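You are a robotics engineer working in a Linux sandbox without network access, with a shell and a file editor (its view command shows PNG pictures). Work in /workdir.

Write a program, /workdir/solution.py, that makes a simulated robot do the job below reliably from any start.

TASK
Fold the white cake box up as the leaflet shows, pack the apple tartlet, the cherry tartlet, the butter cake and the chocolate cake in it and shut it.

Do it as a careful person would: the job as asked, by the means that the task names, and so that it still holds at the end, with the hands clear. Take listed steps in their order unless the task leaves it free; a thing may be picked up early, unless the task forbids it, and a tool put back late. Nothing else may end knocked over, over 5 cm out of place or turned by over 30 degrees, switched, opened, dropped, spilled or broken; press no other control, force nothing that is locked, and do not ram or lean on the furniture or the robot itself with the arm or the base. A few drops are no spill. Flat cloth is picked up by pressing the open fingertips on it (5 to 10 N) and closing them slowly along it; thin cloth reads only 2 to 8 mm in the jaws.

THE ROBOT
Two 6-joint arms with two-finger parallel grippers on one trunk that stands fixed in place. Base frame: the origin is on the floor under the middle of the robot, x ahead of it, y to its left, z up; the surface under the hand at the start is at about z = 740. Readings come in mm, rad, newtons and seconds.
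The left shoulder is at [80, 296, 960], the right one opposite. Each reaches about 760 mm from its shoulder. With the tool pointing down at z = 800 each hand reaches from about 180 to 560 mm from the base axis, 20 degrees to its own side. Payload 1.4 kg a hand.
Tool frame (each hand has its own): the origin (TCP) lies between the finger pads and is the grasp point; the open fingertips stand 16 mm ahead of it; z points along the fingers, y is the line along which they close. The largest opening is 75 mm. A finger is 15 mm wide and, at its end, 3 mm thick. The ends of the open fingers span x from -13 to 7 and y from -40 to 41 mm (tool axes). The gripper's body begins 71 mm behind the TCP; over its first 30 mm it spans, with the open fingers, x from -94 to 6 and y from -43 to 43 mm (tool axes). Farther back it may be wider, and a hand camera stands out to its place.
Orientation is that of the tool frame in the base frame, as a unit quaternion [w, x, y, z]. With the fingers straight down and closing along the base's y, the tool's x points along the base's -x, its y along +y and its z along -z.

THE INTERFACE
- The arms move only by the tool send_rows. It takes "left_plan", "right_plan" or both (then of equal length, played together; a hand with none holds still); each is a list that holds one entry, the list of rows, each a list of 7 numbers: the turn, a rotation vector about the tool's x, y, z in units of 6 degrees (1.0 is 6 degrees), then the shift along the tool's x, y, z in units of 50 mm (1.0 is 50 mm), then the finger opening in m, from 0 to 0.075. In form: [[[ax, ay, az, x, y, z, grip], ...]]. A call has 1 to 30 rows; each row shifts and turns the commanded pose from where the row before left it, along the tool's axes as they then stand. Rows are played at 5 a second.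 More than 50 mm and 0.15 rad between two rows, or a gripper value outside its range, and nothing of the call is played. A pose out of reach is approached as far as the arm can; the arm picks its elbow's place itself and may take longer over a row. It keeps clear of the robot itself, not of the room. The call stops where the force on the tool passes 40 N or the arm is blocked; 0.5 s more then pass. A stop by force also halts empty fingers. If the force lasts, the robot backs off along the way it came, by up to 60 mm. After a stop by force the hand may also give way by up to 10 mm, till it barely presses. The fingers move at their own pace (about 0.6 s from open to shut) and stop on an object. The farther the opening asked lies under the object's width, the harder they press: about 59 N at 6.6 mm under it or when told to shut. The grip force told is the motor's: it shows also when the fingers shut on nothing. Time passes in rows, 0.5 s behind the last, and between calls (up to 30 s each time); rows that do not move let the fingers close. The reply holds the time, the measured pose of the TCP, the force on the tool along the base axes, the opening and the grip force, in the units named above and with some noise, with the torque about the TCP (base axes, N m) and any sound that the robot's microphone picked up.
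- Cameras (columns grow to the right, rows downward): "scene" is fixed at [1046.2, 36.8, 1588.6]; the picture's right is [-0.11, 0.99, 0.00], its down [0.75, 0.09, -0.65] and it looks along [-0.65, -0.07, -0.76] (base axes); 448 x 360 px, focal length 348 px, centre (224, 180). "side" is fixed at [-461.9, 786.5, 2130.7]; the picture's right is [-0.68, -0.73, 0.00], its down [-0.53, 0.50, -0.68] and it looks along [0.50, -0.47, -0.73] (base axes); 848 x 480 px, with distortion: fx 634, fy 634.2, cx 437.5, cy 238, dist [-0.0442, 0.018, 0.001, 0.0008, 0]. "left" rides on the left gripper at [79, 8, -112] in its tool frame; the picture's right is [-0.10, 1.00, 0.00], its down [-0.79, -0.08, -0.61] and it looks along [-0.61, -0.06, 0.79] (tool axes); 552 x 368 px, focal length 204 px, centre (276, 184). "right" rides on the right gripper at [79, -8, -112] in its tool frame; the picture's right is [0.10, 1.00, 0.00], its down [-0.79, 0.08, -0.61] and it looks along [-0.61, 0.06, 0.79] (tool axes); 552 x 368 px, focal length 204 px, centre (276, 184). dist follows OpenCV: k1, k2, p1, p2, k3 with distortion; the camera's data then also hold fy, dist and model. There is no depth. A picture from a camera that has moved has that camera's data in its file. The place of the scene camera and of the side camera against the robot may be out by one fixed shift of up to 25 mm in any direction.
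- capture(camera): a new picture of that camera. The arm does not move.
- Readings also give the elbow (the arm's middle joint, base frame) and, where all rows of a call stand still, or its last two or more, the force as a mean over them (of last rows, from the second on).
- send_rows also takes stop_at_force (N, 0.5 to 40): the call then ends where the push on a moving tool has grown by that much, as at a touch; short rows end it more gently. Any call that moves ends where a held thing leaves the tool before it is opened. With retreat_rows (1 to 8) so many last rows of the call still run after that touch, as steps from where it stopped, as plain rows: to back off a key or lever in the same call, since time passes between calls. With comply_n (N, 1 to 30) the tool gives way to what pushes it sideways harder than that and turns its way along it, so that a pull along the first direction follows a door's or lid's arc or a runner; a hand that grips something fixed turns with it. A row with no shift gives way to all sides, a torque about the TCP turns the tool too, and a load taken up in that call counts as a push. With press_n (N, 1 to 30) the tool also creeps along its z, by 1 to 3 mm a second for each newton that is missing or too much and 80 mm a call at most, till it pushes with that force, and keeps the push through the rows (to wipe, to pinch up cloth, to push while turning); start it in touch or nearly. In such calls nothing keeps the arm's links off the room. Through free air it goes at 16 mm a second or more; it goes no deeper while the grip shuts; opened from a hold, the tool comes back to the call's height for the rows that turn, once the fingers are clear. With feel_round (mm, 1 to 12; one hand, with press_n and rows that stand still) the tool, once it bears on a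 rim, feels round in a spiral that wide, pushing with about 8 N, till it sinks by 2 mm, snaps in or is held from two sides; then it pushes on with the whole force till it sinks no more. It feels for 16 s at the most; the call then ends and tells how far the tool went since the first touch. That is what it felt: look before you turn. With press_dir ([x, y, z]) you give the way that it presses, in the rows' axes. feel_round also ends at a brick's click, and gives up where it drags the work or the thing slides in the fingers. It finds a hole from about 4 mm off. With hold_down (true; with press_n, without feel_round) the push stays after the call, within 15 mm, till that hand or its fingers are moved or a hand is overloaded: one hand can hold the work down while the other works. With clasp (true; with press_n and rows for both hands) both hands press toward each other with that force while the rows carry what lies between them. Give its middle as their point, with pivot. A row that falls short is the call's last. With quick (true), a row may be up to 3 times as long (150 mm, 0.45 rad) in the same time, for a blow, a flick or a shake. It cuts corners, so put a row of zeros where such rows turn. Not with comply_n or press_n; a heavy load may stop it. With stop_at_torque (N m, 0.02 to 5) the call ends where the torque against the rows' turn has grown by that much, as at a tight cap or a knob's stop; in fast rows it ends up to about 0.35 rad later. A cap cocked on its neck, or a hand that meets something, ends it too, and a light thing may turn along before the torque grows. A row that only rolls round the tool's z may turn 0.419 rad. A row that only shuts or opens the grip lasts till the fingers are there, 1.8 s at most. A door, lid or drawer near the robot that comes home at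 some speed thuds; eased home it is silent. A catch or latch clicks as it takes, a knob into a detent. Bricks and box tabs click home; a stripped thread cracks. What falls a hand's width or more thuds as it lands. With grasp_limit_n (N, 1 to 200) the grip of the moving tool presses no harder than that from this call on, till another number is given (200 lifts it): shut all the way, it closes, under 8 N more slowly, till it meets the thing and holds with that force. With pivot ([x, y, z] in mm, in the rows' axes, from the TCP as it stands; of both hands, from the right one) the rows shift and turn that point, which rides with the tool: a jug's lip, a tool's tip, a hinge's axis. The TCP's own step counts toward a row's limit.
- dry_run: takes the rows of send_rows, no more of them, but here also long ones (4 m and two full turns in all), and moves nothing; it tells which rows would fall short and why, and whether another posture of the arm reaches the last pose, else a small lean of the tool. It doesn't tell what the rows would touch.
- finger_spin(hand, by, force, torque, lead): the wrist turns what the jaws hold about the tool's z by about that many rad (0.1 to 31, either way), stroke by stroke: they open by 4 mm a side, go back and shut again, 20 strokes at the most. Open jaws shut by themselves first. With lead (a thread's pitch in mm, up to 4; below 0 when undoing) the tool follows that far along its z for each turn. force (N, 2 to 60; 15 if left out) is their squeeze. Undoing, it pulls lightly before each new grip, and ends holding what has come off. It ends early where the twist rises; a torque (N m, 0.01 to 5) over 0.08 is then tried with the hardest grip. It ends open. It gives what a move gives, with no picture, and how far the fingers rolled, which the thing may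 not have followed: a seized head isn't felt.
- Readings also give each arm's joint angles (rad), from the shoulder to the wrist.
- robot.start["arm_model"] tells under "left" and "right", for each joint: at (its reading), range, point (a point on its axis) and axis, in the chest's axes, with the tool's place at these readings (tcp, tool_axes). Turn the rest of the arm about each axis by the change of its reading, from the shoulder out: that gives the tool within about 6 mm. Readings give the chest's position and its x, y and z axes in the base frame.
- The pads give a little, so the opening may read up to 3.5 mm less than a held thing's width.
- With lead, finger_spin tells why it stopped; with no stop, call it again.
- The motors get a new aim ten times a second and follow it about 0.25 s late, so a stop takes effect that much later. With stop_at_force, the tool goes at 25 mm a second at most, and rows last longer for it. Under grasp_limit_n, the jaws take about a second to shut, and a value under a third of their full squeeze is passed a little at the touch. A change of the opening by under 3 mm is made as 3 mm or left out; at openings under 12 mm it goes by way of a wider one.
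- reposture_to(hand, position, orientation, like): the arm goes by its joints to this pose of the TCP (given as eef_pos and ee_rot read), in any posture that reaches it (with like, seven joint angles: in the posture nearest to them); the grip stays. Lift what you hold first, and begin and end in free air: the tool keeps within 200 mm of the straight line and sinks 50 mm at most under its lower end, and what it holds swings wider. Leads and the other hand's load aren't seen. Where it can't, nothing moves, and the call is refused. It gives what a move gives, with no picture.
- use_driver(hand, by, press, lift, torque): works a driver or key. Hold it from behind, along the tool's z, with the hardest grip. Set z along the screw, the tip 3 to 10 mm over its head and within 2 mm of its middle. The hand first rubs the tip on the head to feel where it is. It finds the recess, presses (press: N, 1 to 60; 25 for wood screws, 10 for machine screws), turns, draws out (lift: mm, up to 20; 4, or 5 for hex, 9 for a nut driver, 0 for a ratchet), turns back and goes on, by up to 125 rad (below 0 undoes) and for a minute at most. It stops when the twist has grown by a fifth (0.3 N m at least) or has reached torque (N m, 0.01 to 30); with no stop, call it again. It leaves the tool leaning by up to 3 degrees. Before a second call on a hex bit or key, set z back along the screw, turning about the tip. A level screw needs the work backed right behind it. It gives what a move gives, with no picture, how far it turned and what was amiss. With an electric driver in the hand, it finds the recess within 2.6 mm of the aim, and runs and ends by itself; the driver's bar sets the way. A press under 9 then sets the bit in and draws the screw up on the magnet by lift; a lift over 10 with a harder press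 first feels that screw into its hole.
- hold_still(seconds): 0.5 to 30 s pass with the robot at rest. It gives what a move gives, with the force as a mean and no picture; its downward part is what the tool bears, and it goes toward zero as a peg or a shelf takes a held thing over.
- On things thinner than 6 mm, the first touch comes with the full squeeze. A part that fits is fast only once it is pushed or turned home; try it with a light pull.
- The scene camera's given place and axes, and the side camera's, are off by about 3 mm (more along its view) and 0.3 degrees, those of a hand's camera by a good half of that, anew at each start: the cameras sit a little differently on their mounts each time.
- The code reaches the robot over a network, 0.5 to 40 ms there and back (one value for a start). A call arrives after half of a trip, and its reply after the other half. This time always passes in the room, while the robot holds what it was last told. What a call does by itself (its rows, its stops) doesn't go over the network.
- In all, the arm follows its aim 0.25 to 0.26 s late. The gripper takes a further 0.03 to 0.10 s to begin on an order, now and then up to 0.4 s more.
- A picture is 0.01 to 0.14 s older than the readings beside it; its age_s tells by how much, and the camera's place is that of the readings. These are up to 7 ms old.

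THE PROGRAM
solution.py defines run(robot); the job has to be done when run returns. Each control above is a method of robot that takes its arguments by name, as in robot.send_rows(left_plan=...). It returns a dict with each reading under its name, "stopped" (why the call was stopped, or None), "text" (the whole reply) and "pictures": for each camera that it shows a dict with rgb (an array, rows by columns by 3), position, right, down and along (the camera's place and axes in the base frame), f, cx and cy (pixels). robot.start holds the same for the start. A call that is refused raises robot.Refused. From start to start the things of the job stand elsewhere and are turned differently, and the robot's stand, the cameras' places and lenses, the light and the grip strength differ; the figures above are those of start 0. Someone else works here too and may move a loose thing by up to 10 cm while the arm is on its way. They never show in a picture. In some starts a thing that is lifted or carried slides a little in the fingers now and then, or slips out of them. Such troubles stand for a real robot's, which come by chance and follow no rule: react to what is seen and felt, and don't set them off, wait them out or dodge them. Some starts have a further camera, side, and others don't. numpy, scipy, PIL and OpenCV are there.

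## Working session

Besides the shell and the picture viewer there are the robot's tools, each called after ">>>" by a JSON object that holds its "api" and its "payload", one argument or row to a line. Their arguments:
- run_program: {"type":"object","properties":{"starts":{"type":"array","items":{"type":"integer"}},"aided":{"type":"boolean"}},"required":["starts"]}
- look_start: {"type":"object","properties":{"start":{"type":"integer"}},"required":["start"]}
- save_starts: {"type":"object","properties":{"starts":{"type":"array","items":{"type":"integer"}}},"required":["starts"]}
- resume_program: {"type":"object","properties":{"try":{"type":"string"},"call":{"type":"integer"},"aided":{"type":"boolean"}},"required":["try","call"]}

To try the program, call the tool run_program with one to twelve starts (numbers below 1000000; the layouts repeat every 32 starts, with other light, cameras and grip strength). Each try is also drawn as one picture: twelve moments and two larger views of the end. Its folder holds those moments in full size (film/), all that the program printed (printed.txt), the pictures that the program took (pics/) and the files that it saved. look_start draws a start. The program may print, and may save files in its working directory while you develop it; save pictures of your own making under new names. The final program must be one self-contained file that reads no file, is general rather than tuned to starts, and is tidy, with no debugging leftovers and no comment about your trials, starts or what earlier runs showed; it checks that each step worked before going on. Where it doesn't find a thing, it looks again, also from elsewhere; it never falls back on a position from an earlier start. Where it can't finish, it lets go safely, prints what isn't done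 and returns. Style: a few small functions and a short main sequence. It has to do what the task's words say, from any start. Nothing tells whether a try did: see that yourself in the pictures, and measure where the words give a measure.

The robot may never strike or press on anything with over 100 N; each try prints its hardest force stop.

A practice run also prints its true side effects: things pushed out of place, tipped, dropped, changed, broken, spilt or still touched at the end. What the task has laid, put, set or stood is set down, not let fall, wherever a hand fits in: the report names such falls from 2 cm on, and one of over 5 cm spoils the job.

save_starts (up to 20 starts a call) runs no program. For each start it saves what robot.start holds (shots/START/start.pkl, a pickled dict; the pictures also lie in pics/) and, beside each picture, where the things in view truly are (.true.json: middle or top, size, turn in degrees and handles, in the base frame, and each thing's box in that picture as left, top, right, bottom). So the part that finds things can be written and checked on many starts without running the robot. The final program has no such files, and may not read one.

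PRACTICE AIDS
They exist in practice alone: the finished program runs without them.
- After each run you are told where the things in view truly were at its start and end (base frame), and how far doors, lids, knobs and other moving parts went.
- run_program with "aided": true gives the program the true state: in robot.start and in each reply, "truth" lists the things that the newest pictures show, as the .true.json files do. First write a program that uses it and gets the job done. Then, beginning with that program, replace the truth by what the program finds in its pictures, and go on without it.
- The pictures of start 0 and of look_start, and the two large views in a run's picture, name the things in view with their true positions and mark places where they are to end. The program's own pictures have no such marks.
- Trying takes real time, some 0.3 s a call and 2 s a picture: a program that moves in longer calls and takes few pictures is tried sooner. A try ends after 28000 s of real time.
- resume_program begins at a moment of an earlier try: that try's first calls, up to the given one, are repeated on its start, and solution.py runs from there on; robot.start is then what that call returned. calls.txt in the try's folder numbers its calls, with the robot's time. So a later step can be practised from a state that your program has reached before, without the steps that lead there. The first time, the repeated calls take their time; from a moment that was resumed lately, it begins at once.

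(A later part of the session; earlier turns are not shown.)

>>> {"api": "resume_program", "payload": {
  "try": "073_start1602",
  "call": 96,
  "aided": true
}}

```text
start 1602: the program ran to its end; ended at 295 s after 29 calls; force stops 0; side effects: none; picture: runs/078_start1602/film.png
truly, at the start (base frame, mm): white cake box middle [473.0, 197.0, 741.0], turned -70.0 degrees; apple tartlet middle [453.0, 519.0, 757.0], turned -161.0 degrees; white cake box inside top [474.0, 198.0, 743.0], turned -70.0 degrees; cherry tartlet middle [481.0, 438.0, 757.0], turned -121.0 degrees; butter cake middle [591.0, -238.0, 757.0], turned 120.0 degrees; chocolate cake middle [536.0, -172.0, 757.0], turned 160.0 degrees; white cake box left front ear middle [341.0, 266.0, 741.0], turned to -0.0 degrees (shut 90.0, open 0.0); white cake box front wall middle [381.0, 163.0, 741.0], turned to -0.0 degrees (shut 90.0, open 0.0); white cake box wall top middle [356.0, 154.0, 741.0], turned to -0.0 degrees (shut 90.0, open 0.0); white cake box inner wall middle [331.0, 145.0, 741.0], turned to 0.0 degrees (shut 90.0, open 0.0); white cake box left side middle [434.0, 301.0, 741.0], turned to 0.0 degrees (shut 90.0, open 0.0); white cake box left back ear middle [526.0, 334.0, 741.0], turned to 0.0 degrees (shut 90.0, open 0.0); white cake box right front ear middle [417.0, 60.0, 741.0], turned to -0.0 degrees (shut 90.0, open 0.0); white cake box back wall middle [564.0, 231.0, 741.0], turned to -0.0 degrees (shut 90.0, open 0.0); white cake box right side middle [511.0, 94.0, 741.0], turned to 0.0 degrees (shut 90.0, open 0.0); tartlet board middle [467.0, 478.0, 744.0], turned -161.0 degrees
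truly, at the end (base frame, mm): white cake box middle [405.0, 57.0, 742.0], turned -75.0 degrees; apple tartlet middle [453.0, 519.0, 757.0], turned -161.0 degrees; white cake box inside top [407.0, 57.0, 743.0], turned -75.0 degrees; cherry tartlet middle [481.0, 438.0, 757.0], turned -121.0 degrees; butter cake middle [591.0, -238.0, 757.0], turned 120.0 degrees; chocolate cake middle [536.0, -172.0, 757.0], turned 160.0 degrees; tartlet board middle [467.0, 478.0, 744.0], turned -161.0 degrees; white cake box left side middle [377.0, 163.0, 746.0], turned to 9.9 degrees (shut 90.0, open 0.0); white cake box left front ear middle [280.0, 137.0, 746.0], turned to 0.1 degrees (shut 90.0, open 0.0); white cake box left back ear middle [471.0, 188.0, 746.0], turned to 0.5 degrees (shut 90.0, open 0.0); white cake box right front ear middle [333.0, -59.0, 765.0], turned to -9.5 degrees (shut 90.0, open 0.0); white cake box left lid wing middle [566.0, 203.0, 742.0], turned to 1.4 degrees (shut 90.0, open 0.0); cake board middle [563.0, -205.0, 744.0], turned 40.0 degrees; white cake box front wall middle [310.0, 32.0, 742.0], turned to 0.4 degrees (shut 90.0, open 0.0); white cake box wall top middle [284.0, 25.0, 742.0], turned to -0.0 degrees (shut 90.0, open 0.0); white cake box inner wall middle [259.0, 18.0, 742.0], turned to -0.0 degrees (shut 90.0, open 0.0)
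truly, parts that move: white cake box left front ear turns from 90 (shut) to 0 (open) degrees: -0 at the start, -0.1 to 0.1 on the way, 0.1 at the end; white cake box front wall turns from 90 (shut) to 0 (open) degrees: -0 at the start, -0 to 3.7 on the way, 0.4 at the end; white cake box wall top turns from 90 (shut) to 0 (open) degrees: -0 at the start, -0 to -0 on the way, -0 at the end; white cake box inner wall turns from 90 (shut) to 0 (open) degrees: 0 at the start, 0 to 0 on the way, -0 at the end; white cake box left side turns from 90 (shut) to 0 (open) degrees: 0 at the start, 0 to 32.8 on the way, 9.9 at the end; white cake box left back ear turns from 90 (shut) to 0 (open) degrees: 0 at the start, -0.1 to 0.5 on the way, 0.5 at the end; white cake box right front ear turns from 90 (shut) to 0 (open) degrees: -0 at the start, -23.6 to 0.2 on the way, -9.5 at the end; white cake box back wall turns from 90 (shut) to 0 (open) degrees: -0 at the start, -0 to 13.2 on the way, 0 at the end
```

```bash
cd /workdir; sed -E 's/\[[^]]*\] F/F/' runs/07{7,8}_start*/log.txt | grep -v "look\|inspect\|SAVED" | cut -c1-200
```

```text
RESUMED 073_start1257/065 0.5
STEP bend right side 158.8
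plan bend the right side ('right', 4.8) ('left', np.float64(7.1))
   felt -0.7
 78 edge off [-13.7  -2.3   2.8] F [4.4 2.  1.7] w 44.5 0.2 oF [-0.6 -0.3 19.8] | [407. -30. 741. -47.   0.] ls=9.2 rs=32.0
   at 56.0 force 4.3 deep 3.8 lag -0.6
   at 88.0 force 4.3 deep -0.3 lag -1.4
   at 112.0 force 4.3 deep -0.5 lag -1.4
   at 132.0 force 3.8 deep -0.4 lag -0.7
   at 156.0 force 6.4 deep -0.2 lag 1.7
 84 bent 7.4 off [1.2 3.5 6.4] F [ 3.   2.3 10.4] w 44.5 0.2 oF [-0.2 -1.4 19.5] | [406. -22. 741. -42.   0.] ls=9.2 rbe=-10.7 rfe=-10.7 rs=139.9
 89 set off [0.1 0.7 1.9] F [ 1.   2.1 -0.5] w 44.5 0.0 oF [ 0.3  0.4 -1.1] | [406. -22. 742. -42.   0.] ls=9.2 rs=83.0
RESUMED 073_start1602/096 0.5
STEP bend right side 224.2
plan bend the right side ('right', 9.5) ('left', np.float64(5.3))
RESYNC right [ 0.5 -1.4  1.4 -0.5  0.7  0.7]
   felt 0.4
 109 edge off [-3.7 -5.8  0.5] F [ 2.8 -1.  -1.3] w 45.2 1.2 oF [ 0.6  0.3 23. ] | [411.  53. 741. -72.   0.] ls=9.9 rs=27.3
   at 56.0 force 4.3 deep 1.7 lag -0.9
   at 88.0 force 4.3 deep 1.6 lag 0.3
   at 112.0 force 4.5 deep 0.8 lag -0.2
   at 132.0 force 4.4 deep 0.5 lag -0.2
   at 156.0 force 6.4 deep 0.8 lag 1.9
 115 bent 7.6 off [  7.1 -13.3   2.3] F [ 5.3 -5.5 13.7] w 45.0 0.1 oF [-1.  -0.3 24.1] | [405.  57. 741. -75.   0.] ls=9.9 rbe=-14.1 rfe=-14.1 rs=141.7
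 120 set off [0.5 1.1 4.3] F [ 0.5  0.  -0.4] w 45.0 0.0 oF [-0.3  0.1 -0.4] | [405.  57. 742. -75.   0.] ls=9.9 rbe=-9.5 rfe=-9.5 rs=84.9
```

```bash
cd /workdir; cp -r dev/src_ctx19a dev/src_ctx19a_keep 2>/dev/null; cp -r src dev/src_ctx20a; ls; ls tools; cat tools/b2.sh; cat dev/main.py; wc -l src/*
```

```text
dev
pics
runs
shots
solution.py
src
start0
tools
view
F
L
R
S
V
X
an1.py
an2.py
an3.py
an4.py
an5.py
an6.py
b.sh
b2.sh
beam.py
bel.py
beleval.py
bends.py
cakes.py
cakeviews.py
chartall.py
chartv.py
ck.py
ckeval.py
col.py
colstats.py
dry.py
ed.py
edges.py
feed.py
fitcol.py
fitcol2.py
fitcol3.py
fitcol4.py
fitcol5.py
fitcol6.py
geom.py
gr2.py
gr3.py
grips.py
hull.py
lever.py
likeval.py
lk.py
lows.py
m.py
map1.py
map2.py
map3.py
maps.py
mapx.py
ortho.py
pair.py
plan1.py
prys.py
r.sh
reach.py
rolls.py
sides.py
summ.py
t1.py
t2.py
t3.py
t4.py
t5.py
top.py
util.py
why.py
x.sh
#!/bin/bash
cd /workdir; cat src/[a-k]_*.py src/dbg.py "$@" > solution.py; python3 -c "import solution"
def run(robot):
    work(Rig(Count(robot)), STEPS)
   128 src/a_geo.py
    74 src/b_box.py
   164 src/c_arm.py
   179 src/d_vis.py
   111 src/dbg.py
   244 src/e_rig.py
   110 src/f_find.py
   255 src/g_plan.py
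   302 src/h_fold.py
   101 src/i_pack.py
   142 src/j_shut.py
    66 src/k_main.py
  1876 total
```

```bash
cd /workdir; cat src/a_geo.py src/b_box.py src/c_arm.py
```

```text
import collections
import contextlib
import functools
import itertools
import re

import cv2
import numpy as np
from scipy.sparse.csgraph import dijkstra
from scipy.spatial import KDTree
from scipy.spatial.distance import cdist

# Lengths are in mm, angles in degrees (joints: rad), forces in N. Poses are 4 x 4 matrices;
# the arm's kinematics and the distances also take stacks of them.
TABLE = 740.0
X, Y, Z = EYE = np.eye(3)
DOWN = np.diag([-1.0, 1, -1])
TIP = np.array([1.0, 0, 16])


class Trouble(Exception):
    """A step did not work out."""


def rot(v):
    return cv2.Rodrigues(np.asarray(v, float))[0]


def rotvec(R):
    return cv2.Rodrigues(np.ascontiguousarray(R))[0].ravel()


def turn(axis, degrees):
    return rot(np.radians(degrees) * np.asarray(axis, float))


def pose(p, R=EYE):
    T = np.eye(4)
    T[:3, :3], T[:3, 3] = R, p
    return T


def on_table(x, y, yaw=0):
    return pose([x, y, TABLE], turn(Z, yaw))


def swing(point, axis, degrees):
    """The motion that turns about an axis through a point."""
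    R = turn(axis, degrees)
    return pose((EYE - R) @ point, R)


def inv(T):
    return pose(-T[:3, :3].T @ T[:3, 3], T[:3, :3].T)


def apply(T, points):
    return np.asarray(points) @ T[:3, :3].T + T[:3, 3]


def nudge(T, v):
    return T @ pose(v[:3], rot(np.radians(v[3:6])))


def gap(A, B):
    """The nudge that takes pose A to pose B."""
    D = inv(A) @ B
    return np.r_[D[:3, 3], np.degrees(rotvec(D[:3, :3]))]


def line(A, B, step=15.0, angle=5.0):
    d = gap(A, B)
    n = int(max(np.linalg.norm(d[:3]) / step, np.linalg.norm(d[3:]) / angle)) + 1
    return [nudge(A, d * (k + 1) / n) for k in range(n)]


def square(M):
    u, _, vt = np.linalg.svd(np.array(M, float))
    return u @ vt


def unit(v):
    return np.asarray(v, float) / np.linalg.norm(v)


def wrap(degrees):
    return (degrees + 180) % 360 - 180


def tool_at(place, R, tip=TIP):
    """The tool's pose with orientation R and its point tip at the place given."""
    return pose(np.asarray(place, float) - R @ tip, R)


def backed(T, by):
    return T @ pose([0, 0, -by])


def block(T, low, high):
    """An obstacle: the cuboid between two corners in the frame T."""
    low, high = np.array(low, float), np.array(high, float)
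    return np.c_[inv(T @ pose((low + high) / 2))[:3], (high - low) / 2]


def moved(T, balls):
    """Balls (x, y, z, radius) taken along by a pose."""
    return balls @ np.swapaxes(T * np.c_[np.ones((4, 3)), [0, 0, 0, 1]], -1, -2) + T[..., None, :, 3] * [1, 1, 1, 0]


def room(balls, blocks):
    """Least distance between balls and blocks."""
    blocks, balls = np.float32(blocks).reshape(-1, 3, 5), np.float32(balls)
    x, y, z = (np.abs(balls[..., :3] @ blocks[:, k, :3].T + blocks[:, k, 3]) - blocks[:, k, 4] for k in range(3))
    deep = np.maximum(np.maximum(x, y), z)
    far = np.sqrt(sum(np.maximum(d, 0) ** 2 for d in (x, y, z))) + np.minimum(deep, 0)
    return (far - balls[..., 3:]).min((-1, -2), initial=1e3)


def apart(balls, others):
    """Least distance between two sets of balls."""
    far = cdist(balls[..., :3].reshape(-1, 3), others[:, :3]) - others[:, 3]
    return (far.min(1, initial=1e3).reshape(balls.shape[:-1]) - balls[..., 3]).min(-1)


def screwed(twist, angles):
    """The turns by these angles (rad) about the axis of a twist matrix."""
    angles = np.asarray(angles)[..., None, None]
    return np.eye(twist.shape[-1]) + np.sin(angles) * twist + (1 - np.cos(angles)) * (twist @ twist)
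# The blank in its own frame: origin under the middle of the floor, x to the right side, y to the lid.
def mirrored(half):
    return half + [(-x, y) for x, y in half[::-1]]


def blank():
    """Each panel's parent, a point and the axis of its crease, and its outline."""
    panels = {
        'floor': (None, None, None, mirrored([(86.5, -74), (86.5, 74)])),
        'front': ('floor', -74 * Y, -X, mirrored([(86.5, -121), (86.5, -74)])),
        'top': ('front', -121 * Y, -X, mirrored([(83.5, -128), (83.5, -121)])),
        'inner': ('top', -128 * Y, -X, mirrored([(30, -171.5), (31, -174.5), (64, -174.5), (65, -171.5), (81.3, -171.5), (83.7, -128)])),
        'back': ('floor', 74 * Y, X, mirrored([(86.5, 74), (86.5, 120.7)])),
        'lid': ('back', 120.7 * Y, X, mirrored([(83, 120.7), (83, 259)])),
        'flap': ('lid', 259 * Y, X, mirrored([(77.5, 259), (66, 297.5)])),
    }
    for hand, s in SIGN.items():
        side = hand + ' side'
        for name, parent, point, axis, outline in (
            (side, 'floor', s * 86.5 * X, -s * Y, [(86.5, -70.7), (134, -70.7), (134, 70.7), (86.5, 70.7)]),
            (hand + ' front ear', side, -70.7 * Y, -X, [(88.5, -129.5), (122, -129.5), (132, -111), (132, -70.7), (88.5, -70.7)]),
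            (hand + ' back ear', side, 70.7 * Y, X, [(89, 70.7), (132, 70.7), (132, 105), (122, 124), (89, 124)]),
            (hand + ' wing', 'lid', s * 82 * X, -s * Y, [(82, 124.5), (98, 133.5), (111, 150), (121.5, 170), (121.5, 237), (82, 252)]),
        ):
            panels[name] = parent, point, axis, [(s * x, y) for x, y in outline][::s]
    return panels


SIGN = {'right': 1, 'left': -1}
OPPOSITE = {'right': 'left', 'left': 'right'}
PANELS = blank()
SIDES, WINGS = ([f'{hand} {kind}' for hand in SIGN] for kind in ('side', 'wing'))
SLOTS = [[(s * 47.5 + a, -67 + b) for a, b in ((-18.3, -2.2), (-18.3, 2.2), (18.3, 2.2), (18.3, -2.2))] for s in (1, -1)]
SKIN = 1.5
MOVES = 'dx', 'dy', 'lift', 'spin', 'roll', 'pitch'


def panel_poses(box, state):
    """A state holds the creases' angles, and how the floor is moved from its place: dx, dy, lift, spin, roll (right end up), pitch (back end up)."""
    dx, dy, lift, spin, roll, pitch = (state.get(key, 0) for key in MOVES)
    poses = {'floor': box @ pose([dx, dy, lift + SKIN], turn(Z, spin)) @ swing(-86.5 * np.sign(roll) * X, -Y, roll) @ swing(-74 * np.sign(pitch) * Y, X, pitch)}
    for name, (parent, point, axis, _) in PANELS.items():
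        if parent:
            poses[name] = poses[parent] @ swing(point, axis, state.get(name, 0))
    return poses


def sweep(*stops, step=5.0):
    """The states on the way through the stops; each stop names only what changes."""
    states = [stops[0]]
    for stop in stops[1:]:
        last = states[-1]
        change = {key: stop[key] - last.get(key, 0) for key in stop}
        n = int(max(abs(by) / (3 if key in MOVES[:3] else 1) for key, by in change.items()) / step) + 1
        states += [{**last, **{key: stop[key] - by * (n - 1 - k) / n for key, by in change.items()}} for k in range(n)]
    return states


def bricks():
    """The panels as blocks in the flat blank. A wing tapers, so it takes three."""
    for name, (_, point, _, outline) in PANELS.items():
        s = np.sign(outline[0][0])
        for corners in [[(s * 82, a), (s * x, b)] for x, a, b in ((94, 127, 250), (107, 138, 245), (121.5, 160, 240))] if 'wing' in name else [outline]:
            yield name, block(np.eye(4), [*np.min(corners, 0), -SKIN], [*np.max(corners, 0), SKIN])


BRICK_NAMES, BRICKS = (np.array(column) for column in zip(*bricks()))


def panel_blocks(box, angles):
    poses = {name: inv(T) for name, T in panel_poses(box, angles).items()}
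    return np.dstack([BRICKS[:, :, :4] @ [poses[name] for name in BRICK_NAMES], BRICKS[:, :, 4]])


def finger_balls():
    balls = []
    for h, thick in ((1, 2.2), (8, 3.7), (16, 5.4), (25, 7.3), (35, 9.5), (47, 15), (60, 23), (72, 28)):
        for x in np.linspace(6 - thick / 2, min(-4 - h, 30 - 1.6 * h) + thick / 2, 2 + h // 14):
            balls += [(x, s * thick / 2, 16 - h, thick / 2) for s in (1, -1)]
    return np.array(balls)


FINGERS = finger_balls()
HAND = np.array([(79, 0, -112, 24), (42, 0, -115, 12), (12, 0, -115, 12), (-44, -38, -125, 27), (-44, 38, -125, 27), (-44, 0, -140, 34)]
                + [(x, y, -82, 17) for x in (-78, -44, -10) for y in (-28, 0, 28)], float)
JAWS = np.array([(x, s * y, z, 12) for s in (1, -1) for x, y, z in ((-86, 52, -56), (-45, 52, -42), (-4, 56, -52), (-5, 44, 8))], float)
# The links' balls: how far along the link from its joint, how far out from it, radius.
LINKS = {3: np.array([(70, 0, 34), (60, 70, 34), (83, 72, 34), (0, 0, 48)]),
         2: np.array([(213, 11, 39), (156, 27, 33), (100, 35, 38), (28, 44, 79)]),
         1: np.array([(along, 0, 42) for along in (200, 150, 100, 50, 0)])}
NO_LOAD = np.zeros((0, 4))
STAND = [block(np.eye(4), (-90, -430, 790), (165, 430, 851)), block(np.eye(4), (-120, -80, 0), (60, 80, 1600))]


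class Arm:
    """One arm: its kinematics, how far it truly is from its readings, and the rows that steer it."""

    # The unknown errors: joint offsets, sag per N m, play of the wrist, gain of two joints, base pose,
    # camera mount, and what is left over at a single picture.
    SPREAD = np.r_[1, 1.5, 1.5, 2.5, 2.5, 4, 0.07, 0.1, 0.3, 0.4, 0.3, 1.0, 0.5, 4, 4, 4, 0.6, 1, 0.3, np.repeat([1.7, 0.2, 0.9, 0.2], 3)]
    TYPICAL = np.r_[np.zeros(6), 0.03, 0.05, 0.5, 0.5, 0.25, np.zeros(20)]
    STIFFNESS = np.array([80, 80, 80, 10, 10, 10])
    MASS = np.array([0, 1.5, 1.0, 0.47, 0.37, 0.55])
    FRICTION = np.radians([0.18, 0.7, 0.5, 0.33, 0.38, 0.42])
    DROOP = np.radians([0, 0.3, -0.3, 0, 0, 0])

    def __init__(self, start, name):
        model = start['arm_model'][name]
        self.name = name
        self.used = [i for i, a in enumerate(model['axis']) if np.any(a)]
        chest = pose(start['chest position'], square(start['chest axes']).T)
        self.at, self.range, point, axis = (np.array(model[k], float)[self.used] for k in ('at', 'range', 'point', 'axis'))
        self.point, self.axis = apply(chest, point), np.array([chest[:3, :3] @ unit(a) for a in axis])
        self.point[4] = self.point[5] + self.axis[5] * (self.axis[5] @ (self.point[4] - self.point[5]))
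        self.tool = chest @ pose(model['tcp'], square(model['tool_axes']).T)
        self.twist = np.array([np.r_[np.c_[np.cross(EYE, a), np.cross(p, a)], np.zeros((1, 4))] for p, a in zip(self.point, self.axis)])
        self.shells = {joint: np.c_[self.point[joint] + link[:, :2] @ [along, np.cross(along, self.axis[joint])], link[:, 2]]
                       for joint, link in LINKS.items() for along in [unit(self.point[joint + 1] - self.point[joint])]}
        self.errors = self.TYPICAL.copy()
        self.hear(start)
        self.rebase()
        self.grip, self.load = self.width, NO_LOAD

    def links(self, q):
        """How each link has moved from where the model has it."""
        return list(itertools.accumulate(np.moveaxis(screwed(self.twist, q - self.at), -3, 0), np.matmul))

    def chain(self, q):
        """The tool's pose as it is read."""
        return self.links(q)[5] @ self.tool

    def solve(self, T):
        """The joint angles for a pose, not checked against their ranges."""
        (across, bend, roll), hats = self.axis[[1, 4, 5]], self.twist[:, :3, :3]
        out, M = hats[1] @ Z, T @ inv(self.tool)
        flat = lambda v: v @ out + 1j * v[..., 2]
        wrist = M[..., :3, :] @ np.r_[self.point[4], 1] - self.point[0]
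        yaw = np.arctan2(wrist @ across, wrist @ out) * self.axis[0, 2]
        back = screwed(hats[0], -yaw)
        R = back @ M[..., :3, :3]
        tilt = (np.arccos(roll @ across) - np.arccos(np.clip(R @ roll @ across, -1, 1))) * np.sign(hats[4] @ roll @ across)
        pitch = np.angle(flat(screwed(hats[4], tilt) @ roll) / flat(R @ roll))
        rest = screwed(hats[4], -tilt) @ screwed(hats[1], -pitch) @ R @ bend
        spin = np.arctan2(rest @ hats[4].T @ roll, rest @ bend)
        shoulder, upper, fore, last = flat(np.diff(self.point[:5], axis=0))
        reach = flat((back @ wrist[..., None])[..., 0]) - shoulder - last * np.exp(-1j * pitch)
        fold = np.arccos(np.clip((abs(reach) ** 2 - abs(upper) ** 2 - abs(fore) ** 2) / (2 * abs(upper * fore)), -1, 1)) + np.angle(fore / upper)
        lift = np.angle((upper + fore * np.exp(-1j * fold)) / reach)
        return np.angle(np.exp(1j * (self.at + np.stack([yaw, lift, fold, pitch - lift - fold, tilt, spin], -1))))

    def slack(self, q):
        """Degrees left to the nearest joint limit or to a stretched elbow."""
        return np.degrees(np.minimum(np.minimum(q - self.range[:, 0], self.range[:, 1] - q).min(-1), q[..., 2] - 0.45))

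    def levers(self, q, masses, way):
        """The torque on each joint, in N m, of forces along one direction at points (x, y, z, 1) times their size that ride on the links."""
        links = np.stack(self.links(q), -3)
        beyond = np.flip(np.cumsum(np.flip(links @ masses[..., None], -3), -3), -3)
        R, local = links[..., :3, :3], beyond[..., :3, :] - links[..., :3, 3:] * beyond[..., 3:, :]
        speeds = self.twist[:, :3, :3] @ (np.swapaxes(R, -1, -2) @ local) + self.twist[:, :3, 3:] * beyond[..., 3:, :]
        return ((R @ speeds)[..., 0] @ np.asarray(way)[..., None])[..., 0] / 1000

    def bend(self, q, x):
        """How far the joints truly are from their readings q, given the errors x."""
        middles = np.r_[(self.point[:-1] + self.point[1:]) / 2, [apply(self.tool, [-40, 0, -100])]]
        load = self.levers(q, self.MASS[:, None] * np.c_[middles, np.ones(6)], -9.81 * Z)
        d = x[:6] + np.r_[0, x[6:10], 0] * load + np.r_[x[11], 0, 0, 0, x[12], 0] * (q - [0.5, 0, 0, 0, 1.57, 0])
        d[..., 3] += x[10] * np.tanh(load[..., 3] / 0.05)
        return np.radians(d)

    def base(self, x):
        return nudge(pose(self.point[0]), x[13:19]) @ pose(-self.point[0])

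    def true(self, q=None, x=None):
        """Where the tool truly is at the readings q."""
        q, x = self.q if q is None else q, self.errors if x is None else x
        return nudge(self.base(x) @ self.chain(q + self.bend(q, x)), x[25:31])

    def joints(self, T):
        """The readings at which the tool truly is at T."""
        x = self.errors
        real = self.solve(inv(self.base(x)) @ T @ inv(nudge(np.eye(4), x[25:31])))
        return real - self.bend(real, x)

    def balls(self, q, width, T=None):
        """As balls: the fingers with their load, the hand, the links, and all with the room that the robot keeps for open fingers."""
        T, links = self.true(q) if T is None else T, self.links(q)
        fingers = np.r_[FINGERS + np.outer(np.sign(FINGERS[:, 1]), [0, width / 2, 0, 0]), self.load]
        hand, rest = moved(T, HAND), np.concatenate([moved(links[joint], shell) for joint, shell in self.shells.items()], -2)
        return moved(T, fingers), hand, rest, np.concatenate([moved(T, JAWS), hand, rest], -2)

    def leaning(self, place, lean, yaw, way=0):
        """The orientation for fingers at a place, turned by yaw, that lean toward the arm's base or by way beside it."""
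        away = np.degrees(np.arctan2(*(place - self.point[0])[1::-1]))
        return turn(turn(Z, away + way) @ Y, -lean) @ turn(Z, away + yaw) @ DOWN

    def hear(self, reply):
        w, *v = reply[self.name + '_ee_rot']
        self.read = pose(reply[self.name + '_eef_pos'], rot(2 * np.arctan2(np.linalg.norm(v), w) * unit(v)))
        self.q = (np.array(reply[self.name + '_joint angles'])[self.used] + self.solve(self.read)) / 2
        self.width, self.force = reply[self.name + '_width'], np.array(reply[self.name + '_force'])

    def rebase(self):
        self.sent, self.aim, self.beyond, self.lead = self.read, self.q, self.q, np.zeros(6)

    def settle(self):
        """In free air: if the joints are not where they were sent, work out again what the robot was last told."""
        astray = np.any(np.abs(self.q - self.aim) > 2 * self.FRICTION + 0.006)
        if astray:
            self.sent = self.chain(self.q + self.lead * self.FRICTION - self.DROOP)
        return astray

    def give(self, q, push):
        """How far the joints must be sent beyond q for the tips to push as asked."""
        return self.levers(q, np.outer(np.arange(6) == 5, [*apply(self.tool, TIP), 1]), push) / self.STIFFNESS

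    def lag(self, way):
        """The push along a direction that the tips lack to reach their aim."""
        give = self.give(self.q, way)
        return (give * self.STIFFNESS) @ (self.aim - self.q) / (give ** 2 @ self.STIFFNESS)

    def strength(self, q, way):
        """The hardest push along a direction for which the robot does not yet take the arm for blocked."""
        give = self.give(q, way)
        change = self.chain(q + give) - self.chain(q)
        return np.min([0.17 / np.abs(give).max(-1), 135 / np.linalg.norm(change[..., 3], axis=-1), 0.4 / np.linalg.norm(change[..., :3], axis=(-1, -2))], 0)

    def row(self, q, grip, push):
        """The row that takes the joints to q. It leads them by what friction holds back and by the push."""
        q = np.clip(q, *self.range.T)
        self.lead = np.clip(self.lead + (q - self.aim) / 0.006, -1, 1)
        self.aim, self.beyond, self.grip = q, q + self.give(q, push), grip
        d = gap(self.sent, self.chain(np.clip(self.beyond + self.lead * self.FRICTION - self.DROOP, *self.range.T)))
        d /= max(1, np.linalg.norm(d[:3]) / 49, np.linalg.norm(d[3:]) / 8.5)
        self.sent = nudge(self.sent, d)
        return [*map(float, d[3:] / 6), *map(float, d[:3] / 50), float(np.clip(grip, 0, 75) / 1000)]
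```

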